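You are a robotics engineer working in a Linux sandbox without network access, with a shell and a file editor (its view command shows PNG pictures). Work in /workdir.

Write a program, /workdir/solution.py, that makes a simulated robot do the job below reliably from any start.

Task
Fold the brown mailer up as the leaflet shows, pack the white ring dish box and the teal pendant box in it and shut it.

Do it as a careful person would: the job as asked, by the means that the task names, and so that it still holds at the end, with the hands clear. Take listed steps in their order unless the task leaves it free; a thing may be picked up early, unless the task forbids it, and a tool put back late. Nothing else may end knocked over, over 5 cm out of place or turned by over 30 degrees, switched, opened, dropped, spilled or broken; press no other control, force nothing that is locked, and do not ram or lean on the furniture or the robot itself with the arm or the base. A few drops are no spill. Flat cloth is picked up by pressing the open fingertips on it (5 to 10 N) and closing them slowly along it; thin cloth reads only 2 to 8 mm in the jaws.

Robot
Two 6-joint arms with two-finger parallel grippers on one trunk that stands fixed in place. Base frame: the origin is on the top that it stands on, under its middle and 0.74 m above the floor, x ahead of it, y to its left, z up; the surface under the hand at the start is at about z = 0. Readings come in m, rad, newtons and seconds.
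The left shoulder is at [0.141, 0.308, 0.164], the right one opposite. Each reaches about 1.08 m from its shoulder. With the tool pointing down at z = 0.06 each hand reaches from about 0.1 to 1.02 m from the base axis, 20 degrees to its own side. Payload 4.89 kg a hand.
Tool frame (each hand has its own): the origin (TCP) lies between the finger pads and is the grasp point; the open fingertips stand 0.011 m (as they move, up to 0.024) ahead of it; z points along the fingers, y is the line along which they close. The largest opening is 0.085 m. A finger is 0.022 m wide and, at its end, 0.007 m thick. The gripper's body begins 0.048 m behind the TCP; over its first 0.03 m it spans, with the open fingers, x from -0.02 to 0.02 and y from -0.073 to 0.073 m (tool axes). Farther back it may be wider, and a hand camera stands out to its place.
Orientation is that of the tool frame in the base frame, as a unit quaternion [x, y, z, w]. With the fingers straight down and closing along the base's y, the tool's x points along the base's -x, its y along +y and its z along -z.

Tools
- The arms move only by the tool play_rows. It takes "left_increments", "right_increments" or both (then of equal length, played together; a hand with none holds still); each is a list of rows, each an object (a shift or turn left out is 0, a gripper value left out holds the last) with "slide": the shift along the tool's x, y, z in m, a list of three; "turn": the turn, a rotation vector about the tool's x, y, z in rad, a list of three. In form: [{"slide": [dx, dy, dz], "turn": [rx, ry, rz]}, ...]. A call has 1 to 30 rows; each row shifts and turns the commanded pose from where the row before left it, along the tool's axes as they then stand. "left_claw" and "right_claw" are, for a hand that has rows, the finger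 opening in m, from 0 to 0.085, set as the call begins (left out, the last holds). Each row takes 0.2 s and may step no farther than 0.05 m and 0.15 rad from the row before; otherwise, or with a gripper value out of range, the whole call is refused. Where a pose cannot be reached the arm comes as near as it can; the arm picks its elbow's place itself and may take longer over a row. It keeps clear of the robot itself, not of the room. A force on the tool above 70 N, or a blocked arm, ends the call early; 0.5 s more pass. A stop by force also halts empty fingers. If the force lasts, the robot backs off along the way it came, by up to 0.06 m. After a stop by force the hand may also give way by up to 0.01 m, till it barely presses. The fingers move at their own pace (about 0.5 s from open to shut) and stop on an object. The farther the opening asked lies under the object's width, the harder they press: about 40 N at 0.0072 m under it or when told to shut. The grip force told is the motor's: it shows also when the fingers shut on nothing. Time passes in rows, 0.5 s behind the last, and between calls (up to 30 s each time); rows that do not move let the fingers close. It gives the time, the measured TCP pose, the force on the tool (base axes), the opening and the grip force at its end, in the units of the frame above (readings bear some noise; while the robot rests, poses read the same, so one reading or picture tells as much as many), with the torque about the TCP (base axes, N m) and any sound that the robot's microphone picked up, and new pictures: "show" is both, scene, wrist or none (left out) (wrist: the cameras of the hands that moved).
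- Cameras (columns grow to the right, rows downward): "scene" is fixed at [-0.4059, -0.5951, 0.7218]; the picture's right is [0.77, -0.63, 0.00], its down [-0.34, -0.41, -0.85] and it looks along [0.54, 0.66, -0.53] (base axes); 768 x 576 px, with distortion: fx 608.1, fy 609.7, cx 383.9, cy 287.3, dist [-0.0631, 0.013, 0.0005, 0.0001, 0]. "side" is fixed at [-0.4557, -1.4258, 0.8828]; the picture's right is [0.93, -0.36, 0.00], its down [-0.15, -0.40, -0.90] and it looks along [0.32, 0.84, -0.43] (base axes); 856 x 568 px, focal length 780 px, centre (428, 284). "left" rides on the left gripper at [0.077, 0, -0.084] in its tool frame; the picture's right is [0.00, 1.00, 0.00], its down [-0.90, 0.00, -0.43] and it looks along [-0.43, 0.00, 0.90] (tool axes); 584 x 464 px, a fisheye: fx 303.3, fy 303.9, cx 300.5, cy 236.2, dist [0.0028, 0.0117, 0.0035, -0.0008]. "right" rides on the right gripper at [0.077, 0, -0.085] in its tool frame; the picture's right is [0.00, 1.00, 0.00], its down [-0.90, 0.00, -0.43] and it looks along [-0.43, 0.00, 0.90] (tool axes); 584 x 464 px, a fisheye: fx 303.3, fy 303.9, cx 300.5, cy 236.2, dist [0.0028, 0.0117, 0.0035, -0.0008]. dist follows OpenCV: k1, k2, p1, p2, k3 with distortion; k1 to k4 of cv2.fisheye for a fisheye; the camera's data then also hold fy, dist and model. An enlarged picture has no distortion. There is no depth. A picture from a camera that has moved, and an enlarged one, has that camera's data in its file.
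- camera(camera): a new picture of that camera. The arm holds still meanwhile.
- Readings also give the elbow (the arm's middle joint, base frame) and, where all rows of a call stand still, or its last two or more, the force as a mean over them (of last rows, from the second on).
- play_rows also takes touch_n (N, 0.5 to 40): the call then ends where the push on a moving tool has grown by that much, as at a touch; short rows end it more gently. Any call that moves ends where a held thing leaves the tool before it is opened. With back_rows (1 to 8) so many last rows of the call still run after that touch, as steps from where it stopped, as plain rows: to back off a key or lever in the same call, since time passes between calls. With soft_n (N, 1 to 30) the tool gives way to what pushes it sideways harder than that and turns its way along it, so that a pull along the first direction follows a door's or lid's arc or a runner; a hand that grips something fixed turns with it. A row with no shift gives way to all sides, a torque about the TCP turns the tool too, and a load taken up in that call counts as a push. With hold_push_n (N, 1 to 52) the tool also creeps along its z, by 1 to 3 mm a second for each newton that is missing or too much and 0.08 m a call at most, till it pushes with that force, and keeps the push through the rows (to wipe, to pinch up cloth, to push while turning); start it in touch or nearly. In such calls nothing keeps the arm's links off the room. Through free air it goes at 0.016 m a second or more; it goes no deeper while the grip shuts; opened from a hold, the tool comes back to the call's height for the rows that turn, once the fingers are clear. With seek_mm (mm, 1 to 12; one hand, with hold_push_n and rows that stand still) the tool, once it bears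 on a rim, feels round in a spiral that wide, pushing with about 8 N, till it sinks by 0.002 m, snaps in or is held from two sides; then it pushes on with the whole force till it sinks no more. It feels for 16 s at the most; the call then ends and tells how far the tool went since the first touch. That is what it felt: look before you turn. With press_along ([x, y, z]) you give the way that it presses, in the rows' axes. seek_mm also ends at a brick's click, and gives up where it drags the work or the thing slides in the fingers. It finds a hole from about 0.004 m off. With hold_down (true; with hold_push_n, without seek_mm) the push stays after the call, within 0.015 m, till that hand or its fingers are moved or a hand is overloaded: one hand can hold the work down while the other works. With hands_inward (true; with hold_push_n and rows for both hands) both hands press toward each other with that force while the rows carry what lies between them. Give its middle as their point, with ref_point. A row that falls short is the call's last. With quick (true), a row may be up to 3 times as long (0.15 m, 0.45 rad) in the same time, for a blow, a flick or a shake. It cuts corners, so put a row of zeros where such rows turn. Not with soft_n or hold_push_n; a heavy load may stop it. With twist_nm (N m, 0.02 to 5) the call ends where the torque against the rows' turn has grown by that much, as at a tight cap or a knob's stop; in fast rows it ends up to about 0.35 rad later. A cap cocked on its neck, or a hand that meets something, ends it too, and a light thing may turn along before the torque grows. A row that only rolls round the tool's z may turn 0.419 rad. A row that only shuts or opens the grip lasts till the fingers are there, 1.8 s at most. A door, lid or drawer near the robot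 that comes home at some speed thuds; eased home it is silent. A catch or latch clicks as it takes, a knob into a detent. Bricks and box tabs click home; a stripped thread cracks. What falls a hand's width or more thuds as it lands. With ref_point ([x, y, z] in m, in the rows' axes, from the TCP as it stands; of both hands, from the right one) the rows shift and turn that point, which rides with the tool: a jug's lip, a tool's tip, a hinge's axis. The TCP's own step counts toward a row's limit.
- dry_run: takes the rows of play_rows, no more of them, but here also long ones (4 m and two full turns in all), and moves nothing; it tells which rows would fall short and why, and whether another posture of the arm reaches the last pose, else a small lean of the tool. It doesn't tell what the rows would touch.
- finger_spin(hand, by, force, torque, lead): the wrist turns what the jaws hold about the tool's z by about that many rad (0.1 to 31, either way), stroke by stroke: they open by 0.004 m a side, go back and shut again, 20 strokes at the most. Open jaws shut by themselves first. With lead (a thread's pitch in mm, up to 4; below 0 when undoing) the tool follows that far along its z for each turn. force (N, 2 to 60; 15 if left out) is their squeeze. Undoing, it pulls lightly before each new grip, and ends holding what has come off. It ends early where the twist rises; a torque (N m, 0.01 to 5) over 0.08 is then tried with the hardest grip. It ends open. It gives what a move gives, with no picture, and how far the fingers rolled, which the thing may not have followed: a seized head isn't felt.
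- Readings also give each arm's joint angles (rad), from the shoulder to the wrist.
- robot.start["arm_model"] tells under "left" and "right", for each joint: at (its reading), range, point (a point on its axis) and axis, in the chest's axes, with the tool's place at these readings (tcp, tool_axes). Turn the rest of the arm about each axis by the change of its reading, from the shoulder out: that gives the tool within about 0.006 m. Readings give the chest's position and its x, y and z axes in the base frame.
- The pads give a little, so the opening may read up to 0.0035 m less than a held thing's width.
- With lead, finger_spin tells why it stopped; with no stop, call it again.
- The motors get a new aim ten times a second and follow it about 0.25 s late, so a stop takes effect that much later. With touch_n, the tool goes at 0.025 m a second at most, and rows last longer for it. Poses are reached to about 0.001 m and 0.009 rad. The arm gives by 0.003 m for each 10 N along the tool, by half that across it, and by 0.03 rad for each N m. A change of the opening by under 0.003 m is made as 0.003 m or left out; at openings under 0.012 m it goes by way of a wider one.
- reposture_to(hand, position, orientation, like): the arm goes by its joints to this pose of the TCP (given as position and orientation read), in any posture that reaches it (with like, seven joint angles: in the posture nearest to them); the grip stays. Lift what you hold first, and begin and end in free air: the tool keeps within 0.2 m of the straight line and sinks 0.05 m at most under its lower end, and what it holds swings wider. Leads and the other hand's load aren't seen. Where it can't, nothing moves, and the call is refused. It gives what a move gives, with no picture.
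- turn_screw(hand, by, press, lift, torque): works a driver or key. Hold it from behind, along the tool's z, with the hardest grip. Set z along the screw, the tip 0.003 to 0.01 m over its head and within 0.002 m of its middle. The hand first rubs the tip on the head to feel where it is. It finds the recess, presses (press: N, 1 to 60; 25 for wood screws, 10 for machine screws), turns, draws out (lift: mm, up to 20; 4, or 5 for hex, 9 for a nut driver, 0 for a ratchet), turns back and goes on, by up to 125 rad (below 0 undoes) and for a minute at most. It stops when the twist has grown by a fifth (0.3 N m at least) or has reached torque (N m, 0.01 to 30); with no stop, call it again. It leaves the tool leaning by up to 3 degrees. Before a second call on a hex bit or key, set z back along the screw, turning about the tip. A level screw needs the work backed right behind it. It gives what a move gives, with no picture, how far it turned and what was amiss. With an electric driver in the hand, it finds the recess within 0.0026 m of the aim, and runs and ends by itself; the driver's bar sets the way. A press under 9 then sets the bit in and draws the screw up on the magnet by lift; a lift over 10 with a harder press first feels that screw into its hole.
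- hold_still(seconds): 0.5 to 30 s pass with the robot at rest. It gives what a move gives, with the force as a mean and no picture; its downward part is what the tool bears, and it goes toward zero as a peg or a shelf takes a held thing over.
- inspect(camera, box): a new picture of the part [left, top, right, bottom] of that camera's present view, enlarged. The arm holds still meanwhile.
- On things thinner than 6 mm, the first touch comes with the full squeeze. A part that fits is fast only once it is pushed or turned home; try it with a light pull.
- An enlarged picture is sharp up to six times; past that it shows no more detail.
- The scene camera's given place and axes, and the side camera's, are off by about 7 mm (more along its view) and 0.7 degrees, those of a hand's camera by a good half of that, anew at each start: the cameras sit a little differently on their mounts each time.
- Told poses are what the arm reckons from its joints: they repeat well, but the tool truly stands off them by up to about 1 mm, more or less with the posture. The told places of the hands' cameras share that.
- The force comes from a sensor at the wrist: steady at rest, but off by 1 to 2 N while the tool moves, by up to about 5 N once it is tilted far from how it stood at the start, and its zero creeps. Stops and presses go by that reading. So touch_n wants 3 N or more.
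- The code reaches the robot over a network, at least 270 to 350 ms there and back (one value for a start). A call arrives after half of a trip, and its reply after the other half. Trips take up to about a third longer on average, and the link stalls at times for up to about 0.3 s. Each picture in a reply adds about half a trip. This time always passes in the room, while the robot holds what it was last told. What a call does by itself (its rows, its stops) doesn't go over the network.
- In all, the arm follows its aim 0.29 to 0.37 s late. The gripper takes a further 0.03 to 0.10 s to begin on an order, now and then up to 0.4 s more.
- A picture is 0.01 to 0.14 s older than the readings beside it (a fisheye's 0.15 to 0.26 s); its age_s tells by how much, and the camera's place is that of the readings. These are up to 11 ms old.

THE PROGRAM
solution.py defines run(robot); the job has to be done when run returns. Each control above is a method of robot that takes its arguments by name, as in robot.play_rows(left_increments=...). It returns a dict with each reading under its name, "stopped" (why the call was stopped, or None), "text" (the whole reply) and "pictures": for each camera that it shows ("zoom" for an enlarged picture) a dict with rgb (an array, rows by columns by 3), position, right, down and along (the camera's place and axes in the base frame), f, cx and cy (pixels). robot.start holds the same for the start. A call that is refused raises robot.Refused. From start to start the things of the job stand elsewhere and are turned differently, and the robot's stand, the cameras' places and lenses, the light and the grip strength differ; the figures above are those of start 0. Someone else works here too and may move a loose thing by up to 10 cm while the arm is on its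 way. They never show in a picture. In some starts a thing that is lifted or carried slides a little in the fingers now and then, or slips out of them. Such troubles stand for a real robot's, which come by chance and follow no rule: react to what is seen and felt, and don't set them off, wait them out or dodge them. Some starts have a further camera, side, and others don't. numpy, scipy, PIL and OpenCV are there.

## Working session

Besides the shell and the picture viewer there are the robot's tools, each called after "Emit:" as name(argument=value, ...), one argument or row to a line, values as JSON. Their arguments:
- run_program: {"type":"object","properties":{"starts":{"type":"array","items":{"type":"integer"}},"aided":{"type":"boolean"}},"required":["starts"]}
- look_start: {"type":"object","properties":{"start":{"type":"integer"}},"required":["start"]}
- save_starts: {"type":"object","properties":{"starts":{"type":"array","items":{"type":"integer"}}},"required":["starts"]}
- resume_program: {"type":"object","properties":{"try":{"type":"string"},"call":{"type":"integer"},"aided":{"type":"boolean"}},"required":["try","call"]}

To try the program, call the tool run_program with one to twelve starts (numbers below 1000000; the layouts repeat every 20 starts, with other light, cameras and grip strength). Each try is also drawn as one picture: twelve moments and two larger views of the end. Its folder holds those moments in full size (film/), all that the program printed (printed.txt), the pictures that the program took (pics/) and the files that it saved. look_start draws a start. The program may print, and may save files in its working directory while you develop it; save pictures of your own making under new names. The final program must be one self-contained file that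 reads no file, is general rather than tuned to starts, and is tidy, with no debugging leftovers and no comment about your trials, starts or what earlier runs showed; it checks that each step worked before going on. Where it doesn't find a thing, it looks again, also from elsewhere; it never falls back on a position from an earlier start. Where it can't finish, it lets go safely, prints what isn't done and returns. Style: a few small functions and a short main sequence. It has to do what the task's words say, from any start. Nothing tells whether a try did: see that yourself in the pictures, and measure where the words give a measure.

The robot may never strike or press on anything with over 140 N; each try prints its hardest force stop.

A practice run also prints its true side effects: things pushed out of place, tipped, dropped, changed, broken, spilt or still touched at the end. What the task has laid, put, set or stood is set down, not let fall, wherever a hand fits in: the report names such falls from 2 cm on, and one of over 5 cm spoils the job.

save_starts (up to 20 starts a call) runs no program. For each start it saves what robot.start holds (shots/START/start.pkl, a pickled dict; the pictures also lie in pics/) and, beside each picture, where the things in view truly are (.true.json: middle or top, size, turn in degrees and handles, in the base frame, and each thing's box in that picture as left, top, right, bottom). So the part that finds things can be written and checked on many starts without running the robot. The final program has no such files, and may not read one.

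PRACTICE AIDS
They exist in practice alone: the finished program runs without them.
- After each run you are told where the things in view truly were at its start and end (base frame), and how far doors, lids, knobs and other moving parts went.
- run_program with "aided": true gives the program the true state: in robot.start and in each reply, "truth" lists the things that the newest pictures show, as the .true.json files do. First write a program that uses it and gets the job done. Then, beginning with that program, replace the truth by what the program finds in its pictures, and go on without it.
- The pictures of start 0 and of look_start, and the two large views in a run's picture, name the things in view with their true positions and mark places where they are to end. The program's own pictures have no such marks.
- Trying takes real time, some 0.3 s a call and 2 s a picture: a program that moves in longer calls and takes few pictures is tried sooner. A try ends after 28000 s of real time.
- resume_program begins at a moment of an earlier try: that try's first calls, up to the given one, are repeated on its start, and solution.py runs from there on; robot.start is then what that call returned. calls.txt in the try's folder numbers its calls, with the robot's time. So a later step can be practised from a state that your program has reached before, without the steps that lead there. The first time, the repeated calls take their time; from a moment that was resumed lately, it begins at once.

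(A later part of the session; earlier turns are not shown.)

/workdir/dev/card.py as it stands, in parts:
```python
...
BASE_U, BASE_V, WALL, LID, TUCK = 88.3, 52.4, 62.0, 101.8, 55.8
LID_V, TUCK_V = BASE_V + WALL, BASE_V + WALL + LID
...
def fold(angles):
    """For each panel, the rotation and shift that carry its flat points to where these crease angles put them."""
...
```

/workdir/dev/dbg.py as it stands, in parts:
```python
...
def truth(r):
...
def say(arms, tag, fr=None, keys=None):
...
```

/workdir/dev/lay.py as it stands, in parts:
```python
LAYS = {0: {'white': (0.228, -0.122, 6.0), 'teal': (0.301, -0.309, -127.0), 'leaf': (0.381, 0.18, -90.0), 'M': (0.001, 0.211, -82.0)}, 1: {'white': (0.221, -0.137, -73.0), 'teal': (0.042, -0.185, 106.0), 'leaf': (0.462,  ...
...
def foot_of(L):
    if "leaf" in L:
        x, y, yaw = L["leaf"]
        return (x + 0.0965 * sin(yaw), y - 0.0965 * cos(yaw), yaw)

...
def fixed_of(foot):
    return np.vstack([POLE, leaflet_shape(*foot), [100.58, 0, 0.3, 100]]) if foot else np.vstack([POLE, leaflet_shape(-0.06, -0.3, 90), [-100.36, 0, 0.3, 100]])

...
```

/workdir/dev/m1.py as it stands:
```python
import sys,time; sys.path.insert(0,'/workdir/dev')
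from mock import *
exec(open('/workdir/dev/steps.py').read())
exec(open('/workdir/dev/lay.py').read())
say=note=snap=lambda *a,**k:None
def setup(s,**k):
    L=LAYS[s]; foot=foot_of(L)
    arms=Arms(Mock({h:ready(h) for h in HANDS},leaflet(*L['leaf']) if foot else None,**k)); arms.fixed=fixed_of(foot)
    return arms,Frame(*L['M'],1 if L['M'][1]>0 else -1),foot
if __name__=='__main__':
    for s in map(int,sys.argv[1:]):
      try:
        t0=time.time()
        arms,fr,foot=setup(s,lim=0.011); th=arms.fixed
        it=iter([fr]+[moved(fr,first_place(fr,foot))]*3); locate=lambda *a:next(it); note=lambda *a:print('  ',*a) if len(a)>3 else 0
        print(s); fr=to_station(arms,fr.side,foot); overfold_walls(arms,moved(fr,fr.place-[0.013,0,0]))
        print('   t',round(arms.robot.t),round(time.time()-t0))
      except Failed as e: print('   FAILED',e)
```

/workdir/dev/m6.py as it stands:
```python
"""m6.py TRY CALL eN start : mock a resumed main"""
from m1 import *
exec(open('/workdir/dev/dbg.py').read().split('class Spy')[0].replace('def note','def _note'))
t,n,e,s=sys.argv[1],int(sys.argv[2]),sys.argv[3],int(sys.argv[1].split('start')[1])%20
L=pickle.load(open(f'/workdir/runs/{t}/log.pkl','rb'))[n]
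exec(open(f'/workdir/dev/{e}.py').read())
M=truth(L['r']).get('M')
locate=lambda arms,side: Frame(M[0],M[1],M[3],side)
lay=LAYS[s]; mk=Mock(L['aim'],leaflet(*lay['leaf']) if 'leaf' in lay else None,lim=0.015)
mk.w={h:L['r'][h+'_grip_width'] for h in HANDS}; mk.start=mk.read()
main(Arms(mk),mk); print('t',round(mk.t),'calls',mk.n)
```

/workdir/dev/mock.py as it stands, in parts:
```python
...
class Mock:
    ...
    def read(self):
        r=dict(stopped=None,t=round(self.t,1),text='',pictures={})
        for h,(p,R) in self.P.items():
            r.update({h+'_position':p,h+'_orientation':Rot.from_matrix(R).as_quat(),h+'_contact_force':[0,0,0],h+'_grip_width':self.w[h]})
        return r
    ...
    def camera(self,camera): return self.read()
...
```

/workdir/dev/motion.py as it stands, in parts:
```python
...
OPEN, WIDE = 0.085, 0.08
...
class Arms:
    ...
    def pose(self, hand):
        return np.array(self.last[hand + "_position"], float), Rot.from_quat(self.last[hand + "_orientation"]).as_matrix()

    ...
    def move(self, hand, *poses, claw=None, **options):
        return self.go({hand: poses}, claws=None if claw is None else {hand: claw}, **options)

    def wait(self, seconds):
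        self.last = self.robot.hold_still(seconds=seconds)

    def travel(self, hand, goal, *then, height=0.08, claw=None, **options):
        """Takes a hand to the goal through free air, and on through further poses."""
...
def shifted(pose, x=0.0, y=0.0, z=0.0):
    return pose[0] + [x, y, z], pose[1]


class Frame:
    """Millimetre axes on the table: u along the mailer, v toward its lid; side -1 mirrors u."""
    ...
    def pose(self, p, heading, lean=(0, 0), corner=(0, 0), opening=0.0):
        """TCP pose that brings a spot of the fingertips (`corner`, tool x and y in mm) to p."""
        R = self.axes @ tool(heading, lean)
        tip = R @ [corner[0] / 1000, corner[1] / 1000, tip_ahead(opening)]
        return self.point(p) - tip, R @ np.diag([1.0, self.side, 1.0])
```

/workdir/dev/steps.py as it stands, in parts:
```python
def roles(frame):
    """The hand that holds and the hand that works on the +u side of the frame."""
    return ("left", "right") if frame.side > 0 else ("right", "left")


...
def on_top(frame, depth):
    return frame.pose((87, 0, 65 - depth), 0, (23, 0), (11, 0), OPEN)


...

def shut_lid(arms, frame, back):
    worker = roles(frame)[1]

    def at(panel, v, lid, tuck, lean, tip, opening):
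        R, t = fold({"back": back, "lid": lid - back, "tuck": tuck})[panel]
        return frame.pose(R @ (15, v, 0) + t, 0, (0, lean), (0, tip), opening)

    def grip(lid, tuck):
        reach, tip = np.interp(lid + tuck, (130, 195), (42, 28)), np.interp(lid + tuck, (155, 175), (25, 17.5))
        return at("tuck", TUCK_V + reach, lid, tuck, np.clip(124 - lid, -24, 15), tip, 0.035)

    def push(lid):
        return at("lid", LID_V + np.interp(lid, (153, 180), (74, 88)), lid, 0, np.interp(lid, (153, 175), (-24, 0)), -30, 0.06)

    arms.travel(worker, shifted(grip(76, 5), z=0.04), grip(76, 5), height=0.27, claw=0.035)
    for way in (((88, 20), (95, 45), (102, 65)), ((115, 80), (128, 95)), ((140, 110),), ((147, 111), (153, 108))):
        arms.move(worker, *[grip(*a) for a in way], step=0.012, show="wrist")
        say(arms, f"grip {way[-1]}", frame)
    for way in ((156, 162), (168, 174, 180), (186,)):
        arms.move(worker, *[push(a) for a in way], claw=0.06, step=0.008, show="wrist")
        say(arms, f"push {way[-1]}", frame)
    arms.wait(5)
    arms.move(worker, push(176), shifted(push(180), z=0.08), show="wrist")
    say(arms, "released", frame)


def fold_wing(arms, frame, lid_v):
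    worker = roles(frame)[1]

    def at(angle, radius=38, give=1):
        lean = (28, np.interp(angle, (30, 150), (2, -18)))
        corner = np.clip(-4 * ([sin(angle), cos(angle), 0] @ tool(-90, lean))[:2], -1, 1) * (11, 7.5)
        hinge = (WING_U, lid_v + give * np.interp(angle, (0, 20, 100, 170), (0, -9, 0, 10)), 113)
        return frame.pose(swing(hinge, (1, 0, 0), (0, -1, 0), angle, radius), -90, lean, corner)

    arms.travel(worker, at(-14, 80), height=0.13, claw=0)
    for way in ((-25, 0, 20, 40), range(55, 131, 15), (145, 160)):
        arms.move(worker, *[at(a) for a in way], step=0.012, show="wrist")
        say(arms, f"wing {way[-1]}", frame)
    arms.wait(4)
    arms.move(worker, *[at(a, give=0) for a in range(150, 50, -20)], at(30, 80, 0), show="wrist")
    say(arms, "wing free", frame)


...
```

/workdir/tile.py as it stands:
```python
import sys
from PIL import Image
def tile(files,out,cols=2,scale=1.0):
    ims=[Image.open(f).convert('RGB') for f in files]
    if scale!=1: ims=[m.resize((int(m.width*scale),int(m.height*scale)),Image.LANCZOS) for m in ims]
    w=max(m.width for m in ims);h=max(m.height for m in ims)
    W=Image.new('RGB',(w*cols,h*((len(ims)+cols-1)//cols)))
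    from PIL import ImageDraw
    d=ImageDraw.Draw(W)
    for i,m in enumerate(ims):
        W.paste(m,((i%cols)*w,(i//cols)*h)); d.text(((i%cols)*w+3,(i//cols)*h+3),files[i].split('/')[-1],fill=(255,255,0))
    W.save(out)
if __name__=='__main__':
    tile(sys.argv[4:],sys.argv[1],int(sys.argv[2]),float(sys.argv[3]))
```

```bash
cd /workdir && ls runs/036_start0/pics/*right.png | tail -9 | tr '\n' ' '; python3 tile.py tmp/a.png 3 0.9 $(ls runs/036_start0/pics/*right.png | tail -9); cat dev/m5.py; sed -n 1,200p dev/mock.py
```

```text
runs/036_start0/pics/213_right.png runs/036_start0/pics/214_right.png runs/036_start0/pics/215_right.png runs/036_start0/pics/216_right.png runs/036_start0/pics/217_right.png runs/036_start0/pics/218_right.png runs/036_start0/pics/219_right.png runs/036_start0/pics/221_right.png runs/036_start0/pics/222_right.png from m1 import *
def flap_contact(fr, ang, name, pose, w, lo=-60):
    """angle to which the gripper pushes this flap, and the touching point"""
    par,out,cr,ol=PANELS[name]; R,t=fold(ang)[par]
    g,nm=gripper(w); P=((pose[0]+g@pose[1].T)-fr.origin)@fr.axes*1000
    Q=(P-t)@R; o=np.array(out,float); a=np.abs(o[::-1])
    d=Q[:,:2]@o-cr; z=Q[:,2]-1.5; r=np.hypot(d,z); al=Q[:,:2]@a
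    flat=np.outer(cr+r,o)+np.outer(al,a); ol=np.array(ol,'f')
    m=np.where((r<140))[0]; m=np.array([i for i in m if cv2.pointPolygonTest(ol,(float(flat[i,0]),float(flat[i,1])),False)>=0],int)
    if not len(m): return None
    ph=(np.degrees(np.arctan2(z[m],d[m])+np.arcsin(np.minimum(1,1.5/r[m])))-lo+30)%360+lo-30
    i=m[ph.argmax()]; return round(ph.max()),str(nm[i]),round(r[i]),np.round(P[i]).astype(int).tolist()
def ear_pose(fr,s,a,r=34):
    lean=(np.interp(a,(0,90,170),(47,42,30)),np.interp(a,(0,50,110,170),(8,3,-12,-22))) if s>0 else (28,np.interp(a,(30,150),(-8,2)))
    n=np.array([-sin(a),-s*cos(a),0])
    R=tool(-90,lean)
    corner=np.clip((n@R)[:2]*4,-1,1)*[11,7.5]
    p=swing((EAR_U,s*BASE_V,0),(1,0,0),(0,-s,0),a,r)
    p[2]=5+np.abs(R[2,:2])@[11,7.5]+R[2,:2]@corner
    return fr.pose(p,-90,lean,corner)
if __name__=='__main__':
    arms,_,foot=setup(0); fr=Frame(0.204,-0.117,-90,-1); H,W=roles(fr)
    hold=press(fr,-62,-15,-90,(0,-3),0,0)
    for s,name in ((-1,'front ear+'),(1,'back ear+')):
        for a in (-35,0,30,60,90,110,130,150,165):
            ang={'front':88,'back':88,'tuck':15,'front ear+':85,name:max(a,0)}
            p=ear_pose(fr,s,a); g=p[0]+gripper(0)[0]@p[1].T
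            print(name,a,flap_contact(fr,ang,name,p,0),'zmin',round(g[:,2].min()*1000,1),card_clear(fr,ang,W,p,0,6,(name,'base','outer+')),show(clear({H:hold,W:p},{H:0,W:0},arms.robot.leaf),0.03))
    print(card_clear(fr,ang,H,hold,0,20,('base',)))
"""Offline clearance model."""
import numpy as np, cv2, pickle
from scipy.spatial import cKDTree
from scipy.spatial.distance import cdist
from PIL import Image
exec(open('/workdir/dev/motion.py').read())
exec(open('/workdir/dev/card.py').read())
exec(open('/workdir/dev/room.py').read())
np.set_printoptions(precision=3, suppress=True, linewidth=200)
Z=np.array([0,0,1.])
def arm_points(hand,p,R):
    s=1 if hand=='right' else -1
    b=np.r_[ARM_BASE[hand],0.164]
    W=p-0.242*R[:,2]; d=(W-b)[:2]; r=np.hypot(*d)
    az=bearing(d)-s*np.degrees(np.arcsin(min(1,0.134/r)))
    f=np.array([cos(az),sin(az),0]); n=s*np.array([-sin(az),cos(az),0])
    a=-s*np.cross(n,R[:,2]); a/=np.linalg.norm(a)
    V=W-0.1*a; U=V-0.127*n
    x,z=(U-b)@f,(U-b)[2]; D=np.hypot(x,z)
    e=np.arctan2(z,x)+np.arccos(np.clip((0.425**2+D*D-0.392**2)/(2*0.425*D),-1,1))
    E=b+0.425*(np.cos(e)*f+np.sin(e)*Z)
    q4=np.pi-np.arccos(np.clip((0.425**2+0.392**2-D*D)/(2*.425*.392),-1,1))
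    q7=np.degrees(np.arctan2(R[:,1]@a,-R[:,0]@a))
    return dict(b=b,f=f,n=n,a=a,W=W,V=V,U=U,E=E,r=r,q7=q7,q4=q4,az=az,z=R[:,2])
def caps(hand,p,R):
    k=arm_points(hand,p,R); b,n,E,U,V,W,z,a=[k[x] for x in 'b n E U V W z a'.split()]
    return k,[('base',b-0.1*Z,b+0.02*Z,0.062),('shoulder',b+0.04*n,b+0.158*n,0.06),('upper',b+0.138*n,E+0.138*n,0.05),('elbow',E+0.027*n,E+0.147*n,0.058),
      ('fore',E+0.007*n,U,0.04),('w1',U-0.02*n,U+0.12*n,0.04),('w2',V-0.02*a,W,0.04),('w3',W-0.02*z,W+0.1*z,0.04)]
def spheres(cs):
    P=[];r=[];nm=[]
    for name,a,b,rad in cs:
        n=max(2,int(np.linalg.norm(np.array(a)-b)/0.015)); P.append(np.linspace(a,b,n)); r+=[rad]*n; nm+=[name]*n
    return np.vstack(P),np.array(r),nm
def hull_pts(a,b,step=0.004):
    """lofted box between two rectangles (x0,x1,y0,y1,z)"""
    a,b=np.array(a,float)/1000,np.array(b,float)/1000; out=[]
    n=max(2,int(np.abs(a-b).max()/step)+1)
    for i,t in enumerate(np.linspace(0,1,n)):
        x0,x1,y0,y1,z=a+(b-a)*t
        xs=np.linspace(x0,x1,max(2,int(abs(x1-x0)/step)+1)); ys=np.linspace(y0,y1,max(2,int(abs(y1-y0)/step)+1))
        X,Y=np.meshgrid(xs,ys); m=np.ones(X.shape,bool)
        if 0<i<n-1: m[1:-1,1:-1]=False
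        out.append(np.c_[X[m],Y[m],np.full(m.sum(),z)])
    return np.vstack(out)
_g={}
def gripper(w):
    w=round(w,3)
    if w in _g: return _g[w]
    t=tip_ahead(w)*1000; h=w*500
    th=np.arcsin(0.037/0.0575)-np.arcsin((w/2-0.0057)/0.0575)
    dy=30.6+31.5*np.cos(th)+3.75*np.sin(th); dz=54.9+31.5*np.sin(th)-3.75*np.cos(th)-138.6
    parts=[]
    for s in (1,-1):
        parts+=[('pad',hull_pts((-11,11,s*h,s*(h+7.5),t),(-11,11,s*h,s*(h+7.5),t-37.5),0.003)),
          ('follower',hull_pts((-7.5,7.5,s*(h+6),s*(h+12.5),t-6),(-13.5,13.5,s*(h+3),s*(h+31),t-50),0.003)),
          ('coupler',hull_pts((-13.5,13.5,s*(h+20),s*(h+31),t-50),(-13.5,13.5,s*(dy-6),s*(dy+6.5),dz))),
          ('link',hull_pts((-19.5,19.5,s*(h+2),s*(h+13),t-55),(-19.5,19.5,s*7,s*19,-78))),
          ('driver',hull_pts((-13,13,s*(dy-6),s*(dy+6),dz),(-13,13,s*25,s*37,-90)))]
    parts+=[('body',hull_pts((-30,30,-37,37,-65),(-37.5,37.5,-37.5,37.5,-101),0.006)),
       ('cyl',np.array([[0.04*cos(a),0.04*sin(a),z] for a in range(0,360,10) for z in np.arange(-0.1,-0.3,-0.007)])),
       ('camera',hull_pts((65,98,-14,14,-84),(65,98,-14,14,-118),0.005)),('strut',hull_pts((70,80,-5,5,-105),(30,40,-5,5,-130),0.005)),
       ('back',hull_pts((-55,-30,-20,20,-84),(-55,-30,-20,20,-124),0.005))]
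    _g[w]=np.vstack([p for _,p in parts]),np.array(sum([[n]*len(p) for n,p in parts],[]))
    return _g[w]
MPOLE=spheres([('pole',(0,0,0.1),(-0.17,0,0.9),0.02),('foot',(0,0,0.0),(0,0,0.05),0.05),('plate',(-0.1,0.02,0.09),(0.062,0.022,0.09),0.012),('plate',(-0.1,-0.02,0.09),(0.062,-0.022,0.09),0.012)])
def clear(poses,widths,leaf=None):
    out={};S={};G={}
    for h,(p,R) in poses.items():
        k,cs=caps(h,p,R); S[h]=spheres(cs); g,nm=gripper(widths[h]); G[h]=(p+g@R.T,np.zeros(len(g)),nm)
        out[h[0]+' reach']=(k['r']-0.19,''); out[h[0]+' q7']=((175-abs(k['q7']))/1000,''); out[h[0]+' elbow']=((2.785-k['q4'])*0.4,'')
        d=dist(cat(G[h],spheres(cs[6:])),spheres(cs[:3])); out[h[0]+' self']=(d[0]-0.02,d[1])
        d=dist(cat(G[h],S[h]),MPOLE); out[h[0]+' pole']=(d[0]+0.005,d[1])
        if leaf is not None:
            P,r,nm=cat(G[h],S[h]); d=leaf.query(P,distance_upper_bound=0.1)[0]-r; i=d.argmin(); out[h[0]+' leaf']=(d[i],nm[i])
    if len(poses)==2:
        d,i=cKDTree(G['left'][0]).query(G['right'][0][::2],distance_upper_bound=0.04); j=d.argmin()
        out['arms']=min(dist(cat(G['left'],S['left']),S['right']),dist(S['left'],G['right']),(d[j],G['left'][2][min(i[j],len(G['left'][2])-1)]+'/'+G['right'][2][2*j]))
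    return out
def cat(a,b): return np.vstack([a[0],b[0]]),np.r_[a[1],b[1]],list(a[2])+list(b[2])
def dist(a,b):
    D=cdist(a[0],b[0])-a[1][:,None]-b[1]; i,j=np.unravel_index(D.argmin(),D.shape); return D[i,j],a[2][i]+'/'+b[2][j]
def leaflet(cx,cy,yaw):
    a,t=np.meshgrid(np.linspace(-.21,.21,60),np.linspace(0,1,50))
    P=np.c_[a.ravel(),-0.0965+0.185*t.ravel(),0.265*t.ravel()]
    return cKDTree(P@rot(z=yaw).T+[cx,cy,0])
def show(c,lim=0.04): return "  ".join(f"{k} {v[0]*1000:.0f} {v[1]}" for k,v in sorted(c.items(),key=lambda kv:kv[1][0]) if v[0]<lim)

class Mock:
    """Plays rows without physics and prints the tightest clearances of each call."""
    class Refused(Exception): pass
    def __init__(self,poses,leaf=None,lim=0.02,verbose=True):
        self.P=dict(poses); self.w={h:OPEN for h in HANDS}; self.leaf=leaf; self.t=0; self.n=0; self.lim=lim; self.verbose=verbose; self.worst={}
        self.start=self.newest=self.read()
    def read(self):
        r=dict(stopped=None,t=round(self.t,1),text='',pictures={})
        for h,(p,R) in self.P.items():
            r.update({h+'_position':p,h+'_orientation':Rot.from_matrix(R).as_quat(),h+'_contact_force':[0,0,0],h+'_grip_width':self.w[h]})
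        return r
    def hold_still(self,seconds): self.t+=seconds+.4; return self.read()
    def camera(self,camera): return self.read()
    def play_rows(self,**k):
        import traceback
        rows={h:k[h+'_increments'] for h in HANDS if h+'_increments' in k}; worst={}
        for h in rows: self.w[h]=k.get(h+'_claw',self.w[h])
        n=len(next(iter(rows.values()))); self.t+=0.2*n+0.95; self.n+=1
        for i in range(n):
            for h in rows:
                p,R=self.P[h]; r=rows[h][i]; self.P[h]=(p+R@r['slide'],R@Rot.from_rotvec(r['turn']).as_matrix())
            for key,v in clear(self.P,self.w,self.leaf).items():
                if key not in worst or v[0]<worst[key][0]: worst[key]=(v[0],f"{v[1]}@{i+1}/{n}")
        where=[f"{f.name}:{f.lineno}" for f in traceback.extract_stack() if f.name not in('<module>','go','move','play_rows')]
        for key,v in worst.items():
            if key not in self.worst or v[0]<self.worst[key][0]: self.worst[key]=(v[0],v[1]+' '+where[-1])
        if self.verbose and show(worst,self.lim): print(f"  t={self.t:.0f}",'>'.join(where[-2:]),'|',show(worst,self.lim))
        return self.read()

_pp={}
for n,(par,out,cr,ol) in PANELS.items():
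    ol=np.array(ol,'f'); g=np.array([(u,v) for u in np.arange(ol[:,0].min(),ol[:,0].max(),3.) for v in np.arange(ol[:,1].min(),ol[:,1].max(),3.) if cv2.pointPolygonTest(ol,(float(u),float(v)),False)>0])
    e=np.vstack([np.linspace(a,b,max(2,int(np.linalg.norm(a-b)/2))) for a,b in zip(ol,np.roll(ol,1,0))])
    g=np.vstack([g,e]); _pp[n]=np.c_[g,np.full(len(g),1.5)]
def card_pts(fr,ang):
    return {n:fr.point(_pp[n]@R.T+t) for n,(R,t) in fold(ang).items()}
def card_clear(fr,ang,hand,pose,w,lim=8,skip=()):
    g,nm=gripper(w); P=pose[0]+g@pose[1].T; T=cKDTree(P); S=spheres(caps(hand,*pose)[1]); out={}
    for n,Q in card_pts(fr,ang).items():
        if n in skip: continue
        d,i=T.query(Q,distance_upper_bound=0.04); j=d.argmin(); best=(d[j]*1000-1.5,nm[min(i[j],len(nm)-1)],Q[j])
        D=cdist(Q[::7],S[0])-S[1]; a,b=np.unravel_index(D.argmin(),D.shape)
        if D[a,b]*1000-1.5<best[0] and Q[7*a][2]>0.004: best=(D[a,b]*1000-1.5,S[2][b],Q[7*a])
        if best[0]<lim: out[n]=(round(best[0],1),str(best[1]),np.round((best[2]-fr.origin)@fr.axes*1000).astype(int).tolist())
    return out
def draw(fr,ang,hands,f='/workdir/tmp/a.png',views=((0,0),(90,0),(0,90),(35,30)),sc=1.1,size=(620,520),ret=False):
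    ims=[]
    P=[];C=[]
    for k,(n,Q) in enumerate(card_pts(fr,ang).items()): P.append(Q); C.append(np.tile([170+40*(k%3),130+25*(k%4),70+30*(k%2)],(len(Q),1)))
    for h,(pose,w) in hands.items():
        g=pose[0]+gripper(w)[0]@pose[1].T; P.append(g); C.append(np.tile([90,160,255] if h=='left' else [90,255,120],(len(g),1)))
    P=(np.vstack(P)-fr.origin)@fr.axes*1000; C=np.vstack(C)
    for az,el in views:
        r=np.array([cos(az),sin(az),0]); fw=np.array([-sin(az)*cos(el),cos(az)*cos(el),-sin(el)]); up=np.cross(r,fw)
        d=P@fw; o=np.argsort(-d); im=np.zeros((size[1],size[0],3),'uint8')
        x=(size[0]/2+sc*P@r).astype(int); y=(size[1]*(0.92-0.42*sin(el))-sc*P@up).astype(int); sh=np.clip(0.8-d/500,0.35,1.1)
        for i in o: cv2.circle(im,(int(x[i]),int(y[i])),2,np.clip(C[i]*sh[i],0,255).tolist(),-1)
        ims.append(im)
    if ret: return ims
    Image.fromarray(np.vstack([np.hstack(ims[i:i+2]) for i in range(0,len(ims),2)])).save(f)
```

View /workdir/tmp/a.png

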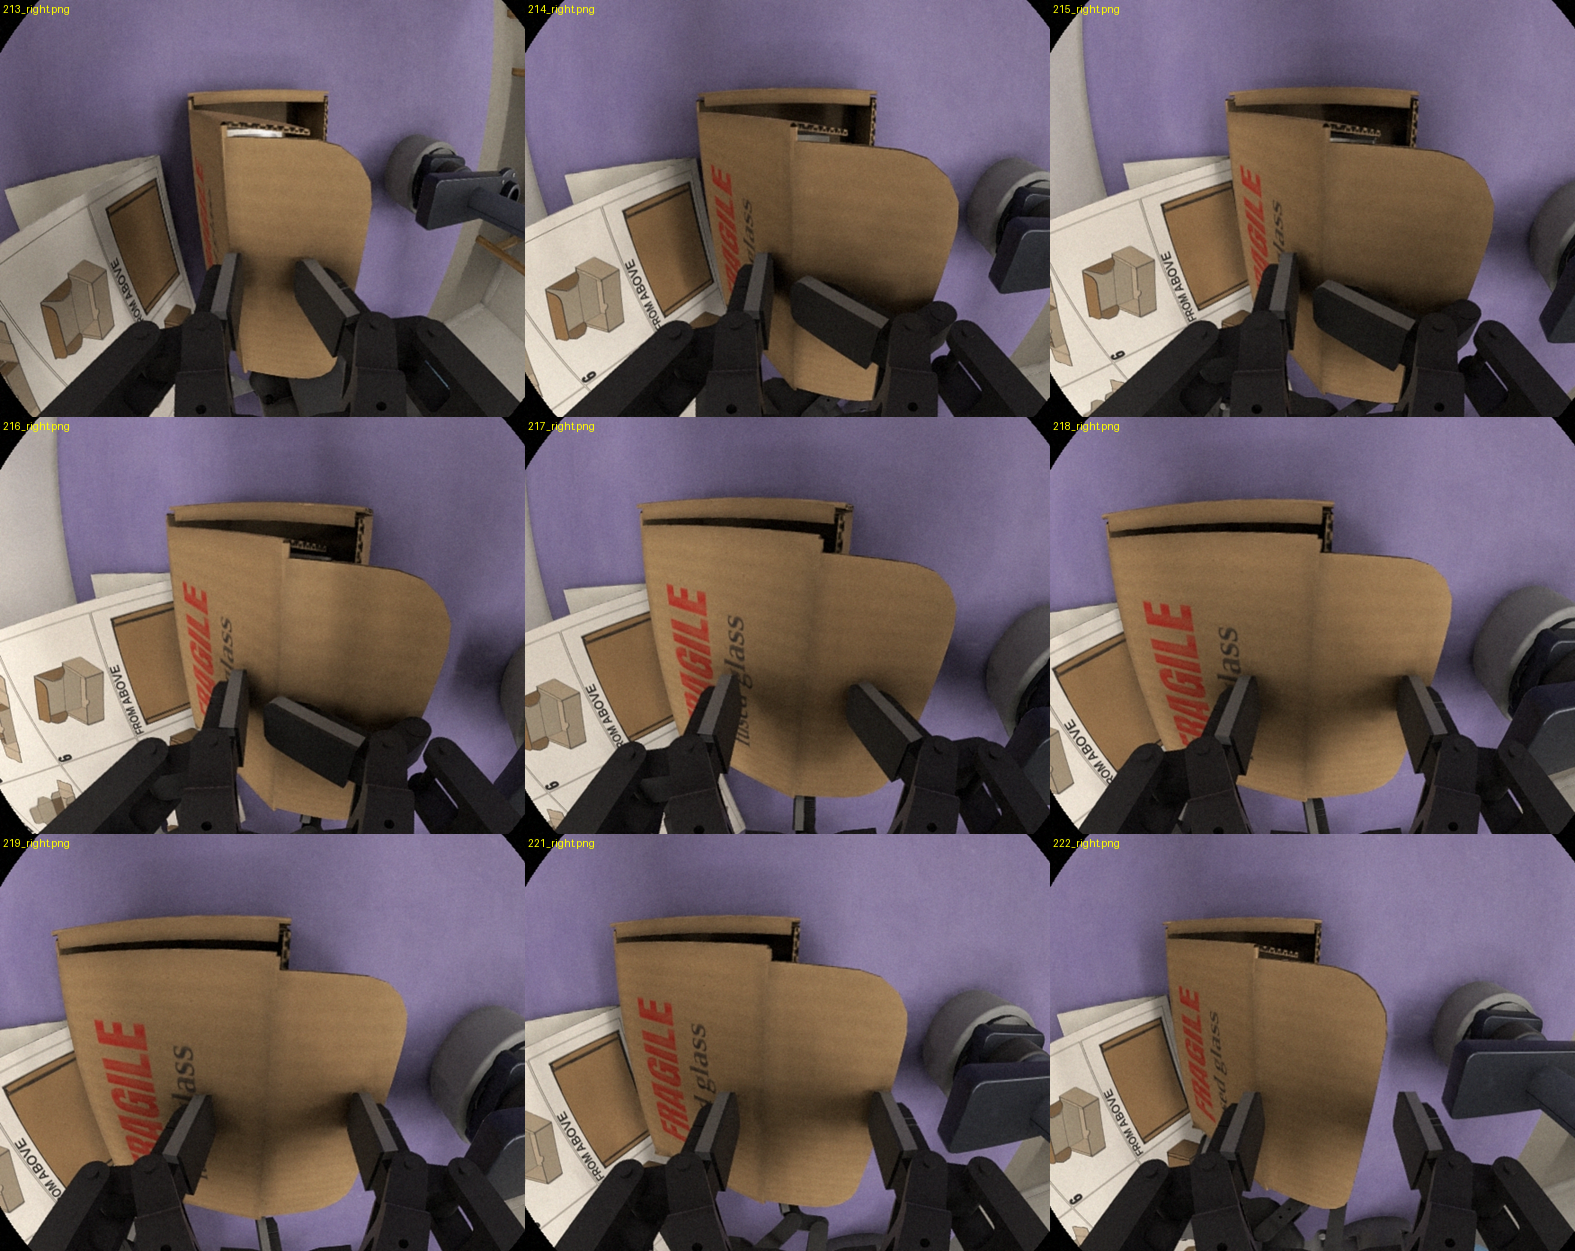

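```bash
cd /workdir && python3 - <<'E'
s=open('dev/steps.py').read()
s=s.replace('''    return frame.pose((87, 0, 65 - depth), 0, (23, 0), (11, 0), OPEN)''','''    return frame.pose((81, 0, 68 - depth), 0, (20, 0), (-11, 0), OPEN)''')
a=s.index("def shut_lid("); b=s.index("def fold_wing(")
new='''def shut_lid(arms, frame, back, lid, tuck):
    worker = roles(frame)[1]

    def spot(panel, v, lid, tuck):
        R, t = fold({"back": back, "lid": lid - back, "tuck": tuck})[panel]
        return R @ (5, v, 0) + t

    def at(lid, tuck):
        if lid + tuck < 175:
            return frame.pose(spot("tuck", TUCK_V + TUCK, lid, tuck), -90, (0, 5), (5, 0))
        return frame.pose(spot("tuck", TUCK_V + TUCK - 16, lid, tuck), -90, (0, 5), (-11, 0))

    def push(lid):
        return frame.pose(spot("lid", TUCK_V - 12, lid, 0), -90, (0, 0), (11, 0))

    lid += back
    arms.travel(worker, shifted(at(lid, tuck), z=0.03), shifted(at(lid, tuck), z=0.005), height=0.27, claw=0, show="wrist")
    say(arms, "above edge", frame)
    for way in (((lid, tuck), (lid + 3, 25), (lid + 6, 40)), ((94, 55), (98, 70), (104, 85)), ((116, 92), (128, 96), (138, 102)), ((142, 110), (148, 110)), ((152, 108), (156, 106))):
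        arms.move(worker, *[at(*a) for a in way], step=0.01, show="wrist")
        say(arms, f"tuck {way[-1]}", frame)
    away = at(156, 106)[0] + frame.axes @ (0, -0.012, 0), at(156, 106)[1]
    arms.move(worker, away, shifted(away, z=0.06), show="wrist")
    say(arms, "away", frame)
    arms.move(worker, push(145), show="wrist")
    say(arms, "over", frame)
    for way in ((156, 162, 168), (174, 180), (185,)):
        arms.move(worker, *[push(a) for a in way], step=0.008, show="wrist")
        say(arms, f"push {way[-1]}", frame)
    arms.wait(5)
    arms.move(worker, push(176), shifted(push(180), z=0.08), show="wrist")
    say(arms, "released", frame)


'''
open('dev/steps.py','w').write(s[:a]+new+s[b:])
E
cat > dev/e11.py <<'E'

def main(arms, robot):
    arms.fixed = fixed_of(foot_of(LAYS[0]))
    goal = (0.2228, -0.003, -90)
    fl, fr = Frame(*goal, -1), Frame(*goal, 1)
    arms.move("left", shifted(arms.aim["left"], z=0.025), on_top(fl, -10))
    arms.move("left", on_top(fl, 13), step=0.005, show="both")
    say(arms, "on top", fr)
    t = {"B": 88, "L": -4, "T": 9, **truth(arms.last)}
    shut_lid(arms, fr, t["B"], t["L"], t["T"])
    arms.move("left", on_top(fl, -60))
    arms.wait(10)
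    robot.camera(camera="right")
    say(arms, "end", fr)
E
./mk -r 036_start0 167 motion card room cam dbg steps lay e11; python3 dev/m6.py 036_start0 167 e11 | tail -50 | cut -c1-200
```

```text
t 45 calls 15
```

Emit:
resume_program(
  try="036_start0",
  call=167,
  aided=true,
)

```text
start 0: the program ran to its end; ended at 567 s after 20 calls; force stops 0; side effects: none; picture: runs/037_start0/film.png
truly, at the start (base frame, m): brown mailer middle [0.001, 0.211, 0.002], turned -82.0 degrees; white ring dish box middle [0.228, -0.122, 0.01], turned 6.0 degrees; brown mailer inside top [0.005, 0.211, 0.003], turned -82.0 degrees; teal pendant box middle [0.301, -0.309, 0.009], turned -127.0 degrees; mailer leaflet middle [0.381, 0.18, 0.133], turned -90.0 degrees; brown mailer right lid wing middle [0.179, 0.135, 0.002], turned to 0.0 degrees (shut 90.0, open 0.0)
truly, at the end (base frame, m): brown mailer middle [0.225, -0.004, 0.002], turned -91.0 degrees; white ring dish box middle [0.223, -0.005, 0.013], turned 89.0 degrees; brown mailer inside top [0.229, -0.004, 0.003], turned -91.0 degrees; teal pendant box middle [0.223, -0.003, 0.032], turned -91.0 degrees; brown mailer left lid wing middle [0.249, 0.069, 0.111], turned to 98.9 degrees (shut 90.0, open 0.0); brown mailer tuck flap middle [0.24, -0.004, 0.179], turned to 48.1 degrees (shut 90.0, open 0.0); brown mailer left wall top middle [0.226, 0.081, 0.063], turned to 92.7 degrees (shut 90.0, open 0.0); brown mailer lid middle [0.271, -0.004, 0.114], turned to 9.3 degrees (shut 90.0, open 0.0); brown mailer left outer wall middle [0.226, 0.085, 0.033], turned to 89.6 degrees (shut 90.0, open 0.0); brown mailer left inner wall middle [0.226, 0.078, 0.033], turned to 86.6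 degrees (shut 90.0, open 0.0); brown mailer right lid wing middle [0.248, -0.077, 0.111], turned to 100.4 degrees (shut 90.0, open 0.0); brown mailer right wall top middle [0.224, -0.089, 0.063], turned to 93.3 degrees (shut 90.0, open 0.0); brown mailer front wall middle [0.172, -0.003, 0.032], turned to 89.7 degrees (shut 90.0, open 0.0); brown mailer back wall middle [0.278, -0.004, 0.033], turned to 89.3 degrees (shut 90.0, open 0.0); brown mailer right inner wall middle [0.224, -0.085, 0.033], turned to 86.1 degrees (shut 90.0, open 0.0); brown mailer right front ear middle [0.194, -0.089, 0.031], turned to 89.5 degrees (shut 90.0, open 0.0)
truly, parts that move: brown mailer right lid wing turns from 90 (shut) to 0 (open) degrees: 0 at the start, 0 to 134 on the way, 100.4 at the end; brown mailer left wall top turns from 90 (shut) to 0 (open) degrees: 92.7 at the start, 92.7 to 92.7 on the way, 92.7 at the end; brown mailer right wall top turns from 90 (shut) to 0 (open) degrees: 94.6 at the start, 93.3 to 94.6 on the way, 93.3 at the end; brown mailer left inner wall turns from 90 (shut) to 0 (open) degrees: 86.6 at the start, 86.6 to 86.7 on the way, 86.6 at the end; brown mailer right inner wall turns from 90 (shut) to 0 (open) degrees: 85.8 at the start, 85.8 to 86.1 on the way, 86.1 at the end; brown mailer left outer wall turns from 90 (shut) to 0 (open) degrees: 89.7 at the start, 89.5 to 90.4 on the way, 89.6 at the end; brown mailer right outer wall turns from 90 (shut) to 0 (open) degrees: 90 at the start, 89.5 to 90 on the way, 89.6 at the end; brown mailer right front ear turns from 90 (shut) to 0 (open) degrees: 89.7 at the start, 89.5 to 89.7 on the way, 89.5 at the end
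```

```bash
cd /workdir && ./nt; python3 tile.py tmp/a.png 4 0.65 $(ls $(./last)/pics/*right.png | tail -13 | head -12)
```

```text
 STOPPED 168 stopped in row 2 (left hand): the held thing left the tool; the commanded pose is now the measured one
#170 on top t=518.6 L[-1 -3 33]e11.0 R[ 0 -1 -1]e0.5 B=89.2 F=89.6 M=(0.224,-0.004,0.002,-91.0,0) liw=86.6 llw=99.1 low=90.3 lwt=92.7 rbe=89.5 rfe=89.5 riw=85.8 rlw=100.4 row=89.6 rwt=93.5
#171 above edge t=523.4 L[ 0 -3 33]e11.0 R[0 0 0]e0.0 T=9.2
#172 tuck (94.0, 40) t=526.1 L[-1 -2 33]e10.9 R[0 0 3]e1.3 L=3.9 T=38.6 lfe=90.0
#173 tuck (104, 85) t=528.9 L[ 0 -2 33]e10.9 R[-2 -1 3]e1.2 B=91.1 L=11.8 T=84.2
#174 tuck (138, 102) t=531.7 L[-1 -2 32]e10.9 R[-1 -2 3]e1.0 L=44.6 T=104.0
#175 tuck (148, 110) t=533.5 L[-1 -3 33]e10.8 R[ 0 -2 2]e1.3 L=27.7
#176 tuck (156, 106) t=535.2 L[-1 -2 32]e10.8 R[ 0 -1 2]e1.2 L=34.5 T=105.6
#177 away t=537.0 L[-1 -2 32]e10.7 R[0 0 0]e1.3 L=21.4 T=58.1
#178 over t=538.6 L[-1 -2 31]e10.2 R[ 0 -2 1]e1.0 B=87.7 T=84.7
#179 push 168 t=541.3 L[-1 -2 29]e9.7 R[ 0 -1 0]e1.0 L=5.6 M=(0.225,-0.004,0.002,-91.0,0) T=59.4
#180 push 180 t=543.4 L[-1 -2 29]e9.7 R[-1 -2 5]e2.2 B=89.1 L=9.6
#181 push 185 t=544.8 L[-1 -2 29]e9.7 R[-2 -2 8]e3.6
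#183 released t=552.5 L[-1 -1 29]e9.6 R[ 0 -1 0]e1.5 T=48.1
 STOPPED 184 stopped in row 2 (left hand): the held thing left the tool; the commanded pose is now the measured one
#186 end t=566.5 L[0 0 1]e0.6 R[ 0 -1 -1]e0.6
```

View /workdir/tmp/a.png

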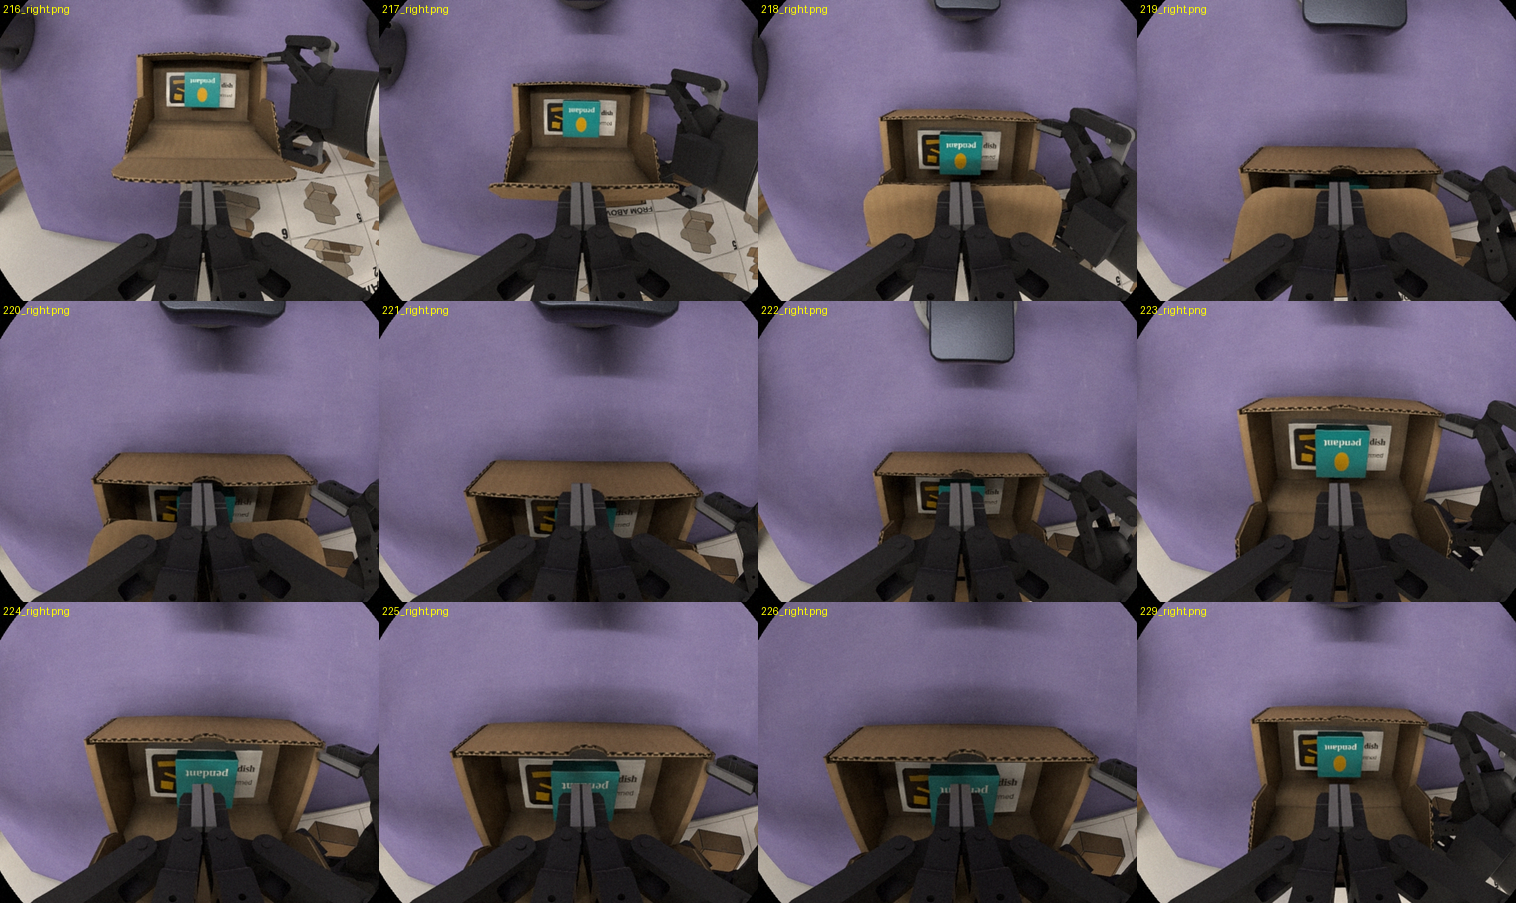

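```bash
cd /workdir && python3 - <<'E'
s=open('dev/steps.py').read()
s=s.replace('''((116, 92), (128, 96), (138, 102)), ((142, 110), (148, 110)), ((152, 108), (156, 106))):''','''((116, 88), (128, 88), (140, 86)), ((150, 83), (160, 77), (170, 66)), ((160, 82), (150, 90)), ((140, 97), (139, 109)), ((143, 110), (148, 110)), ((152, 108), (156, 106))):''')
open('dev/steps.py','w').write(s)
E
./mk -r 036_start0 167 motion card room cam dbg steps lay e11; python3 dev/m6.py 036_start0 167 e11 | tail -50 | cut -c1-200
```

```text
t 50 calls 18
```

Emit:
resume_program(
  try="036_start0",
  call=167,
  aided=true,
)

```text
start 0: the program ran to its end; ended at 572 s after 22 calls; force stops 0; side effects: none; picture: runs/038_start0/film.png
truly, at the start (base frame, m): brown mailer middle [0.001, 0.211, 0.002], turned -82.0 degrees; white ring dish box middle [0.228, -0.122, 0.01], turned 6.0 degrees; brown mailer inside top [0.005, 0.211, 0.003], turned -82.0 degrees; teal pendant box middle [0.301, -0.309, 0.009], turned -127.0 degrees; mailer leaflet middle [0.381, 0.18, 0.133], turned -90.0 degrees; brown mailer right lid wing middle [0.179, 0.135, 0.002], turned to 0.0 degrees (shut 90.0, open 0.0)
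truly, at the end (base frame, m): brown mailer middle [0.225, -0.004, 0.002], turned -91.0 degrees; teal pendant box middle [0.223, -0.003, 0.032], turned -91.0 degrees; brown mailer left wall top middle [0.226, 0.081, 0.063], turned to 92.7 degrees (shut 90.0, open 0.0); brown mailer left lid wing middle [0.227, 0.07, 0.039], turned to 98.9 degrees (shut 90.0, open 0.0); brown mailer left outer wall middle [0.226, 0.085, 0.033], turned to 89.6 degrees (shut 90.0, open 0.0); brown mailer left inner wall middle [0.226, 0.078, 0.033], turned to 86.6 degrees (shut 90.0, open 0.0); brown mailer lid middle [0.226, -0.004, 0.061], turned to 91.5 degrees (shut 90.0, open 0.0); brown mailer right wall top middle [0.224, -0.089, 0.063], turned to 93.4 degrees (shut 90.0, open 0.0); brown mailer front wall middle [0.172, -0.003, 0.032], turned to 89.3 degrees (shut 90.0, open 0.0); brown mailer tuck flap middle [0.175, -0.003, 0.031], turned to 88.1 degrees (shut 90.0, open 0.0); brown mailer right lid wing middle [0.226, -0.077, 0.039], turned to 100.4 degrees (shut 90.0, open 0.0); brown mailer back wall middle [0.277, -0.004, 0.033], turned to 91.1 degrees (shut 90.0, open 0.0); brown mailer right inner wall middle [0.224, -0.085, 0.033], turned to 85.9 degrees (shut 90.0, open 0.0); brown mailer right front ear middle [0.194, -0.088, 0.031], turned to 89.5 degrees (shut 90.0, open 0.0); brown mailer right outer wall middle [0.224, -0.092, 0.033], turned to 89.6 degrees (shut 90.0, open 0.0); brown mailer right back ear middle [0.253, -0.089, 0.031], turned to 89.5 degrees (shut 90.0, open 0.0)
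truly, parts that move: brown mailer right lid wing turns from 90 (shut) to 0 (open) degrees: 0 at the start, 0 to 100.5 on the way, 100.4 at the end; brown mailer left wall top turns from 90 (shut) to 0 (open) degrees: 92.7 at the start, 92.7 to 92.7 on the way, 92.7 at the end; brown mailer left inner wall turns from 90 (shut) to 0 (open) degrees: 86.6 at the start, 86.6 to 86.6 on the way, 86.6 at the end; brown mailer left outer wall turns from 90 (shut) to 0 (open) degrees: 89.6 at the start, 89.6 to 90.4 on the way, 89.6 at the end; brown mailer left lid wing turns from 90 (shut) to 0 (open) degrees: 116.5 at the start, 98.9 to 116.5 on the way, 98.9 at the end; brown mailer right wall top turns from 90 (shut) to 0 (open) degrees: 93.5 at the start, 93.4 to 93.5 on the way, 93.4 at the end; brown mailer front wall turns from 90 (shut) to 0 (open) degrees: 89.6 at the start, 89.3 to 89.6 on the way, 89.3 at the end; brown mailer back wall turns from 90 (shut) to 0 (open) degrees: 86.9 at the start, 86.9 to 91.2 on the way, 91.1 at the end
```

```bash
cd /workdir && ./nt; python3 tile.py tmp/a.png 4 0.65 $(ls $(./last)/pics/*right.png | tail -13 | head -12)
```

```text
 STOPPED 168 stopped in row 2 (left hand): the held thing left the tool; the commanded pose is now the measured one
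#170 on top t=518.6 L[-1 -3 33]e11.0 R[ 0 -1 -1]e0.5 B=89.2 F=89.6 M=(0.224,-0.004,0.002,-91.0,0) liw=86.6 llw=99.1 low=90.3 lwt=92.7 rbe=89.5 rfe=89.5 riw=85.8 rlw=100.4 row=89.6 rwt=93.5
#171 above edge t=523.4 L[ 0 -3 33]e11.0 R[0 0 0]e0.0 T=9.2
#172 tuck (94.0, 40) t=526.1 L[-1 -2 33]e10.9 R[0 0 3]e1.3 L=3.9 T=38.6 lfe=90.0
#173 tuck (104, 85) t=528.9 L[ 0 -2 33]e10.9 R[-2 -1 3]e1.2 B=91.1 L=11.8 T=84.2
#174 tuck (140, 86) t=531.9 L[-1 -2 32]e10.9 R[ 0 -2 3]e0.5 L=47.0 T=88.3
#175 tuck (170, 66) t=534.3 L[-1 -2 32]e10.9 R[ 0 -1 1]e0.4 L=75.6 T=72.8
#176 tuck (150, 90) t=536.4 L[-1 -2 32]e10.8 R[-1 -3 1]e0.2 B=89.4 L=58.6 T=89.7
#177 tuck (139, 109) t=538.2 L[-1 -2 32]e10.8 R[ 1 -4 1]e0.6 L=48.5 M=(0.225,-0.004,0.002,-91.0,0) T=106.1
#178 tuck (148, 110) t=539.8 L[-1 -2 32]e10.8 R[ 1 -3 1]e0.2 L=57.1
#179 tuck (156, 106) t=541.4 L[-1 -2 32]e10.8 R[ 0 -2 2]e0.5 L=64.0 T=104.6
#180 away t=543.2 L[-1 -2 32]e10.8 R[ 0 -1 -1]e1.0
#181 over t=544.9 L[-1 -2 32]e10.8 R[ 0 -1 0]e1.0
#182 push 168 t=547.5 L[-1 -2 31]e10.8 R[0 0 2]e0.7 L=77.5 T=99.5
#183 push 180 t=549.5 L[-1 -2 32]e10.8 R[0 0 2]e0.9 L=89.1 T=90.4
#184 push 185 t=551.0 L[-1 -2 32]e10.7 R[ 2 -3 11]e4.1 B=91.1 L=91.5 T=88.1
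#186 released t=558.6 L[-1 -2 31]e10.6 R[ 0 0 -1]e0.6
#188 end t=571.1 L[0 0 1]e0.5 R[ 0 -1 -1]e0.5
```

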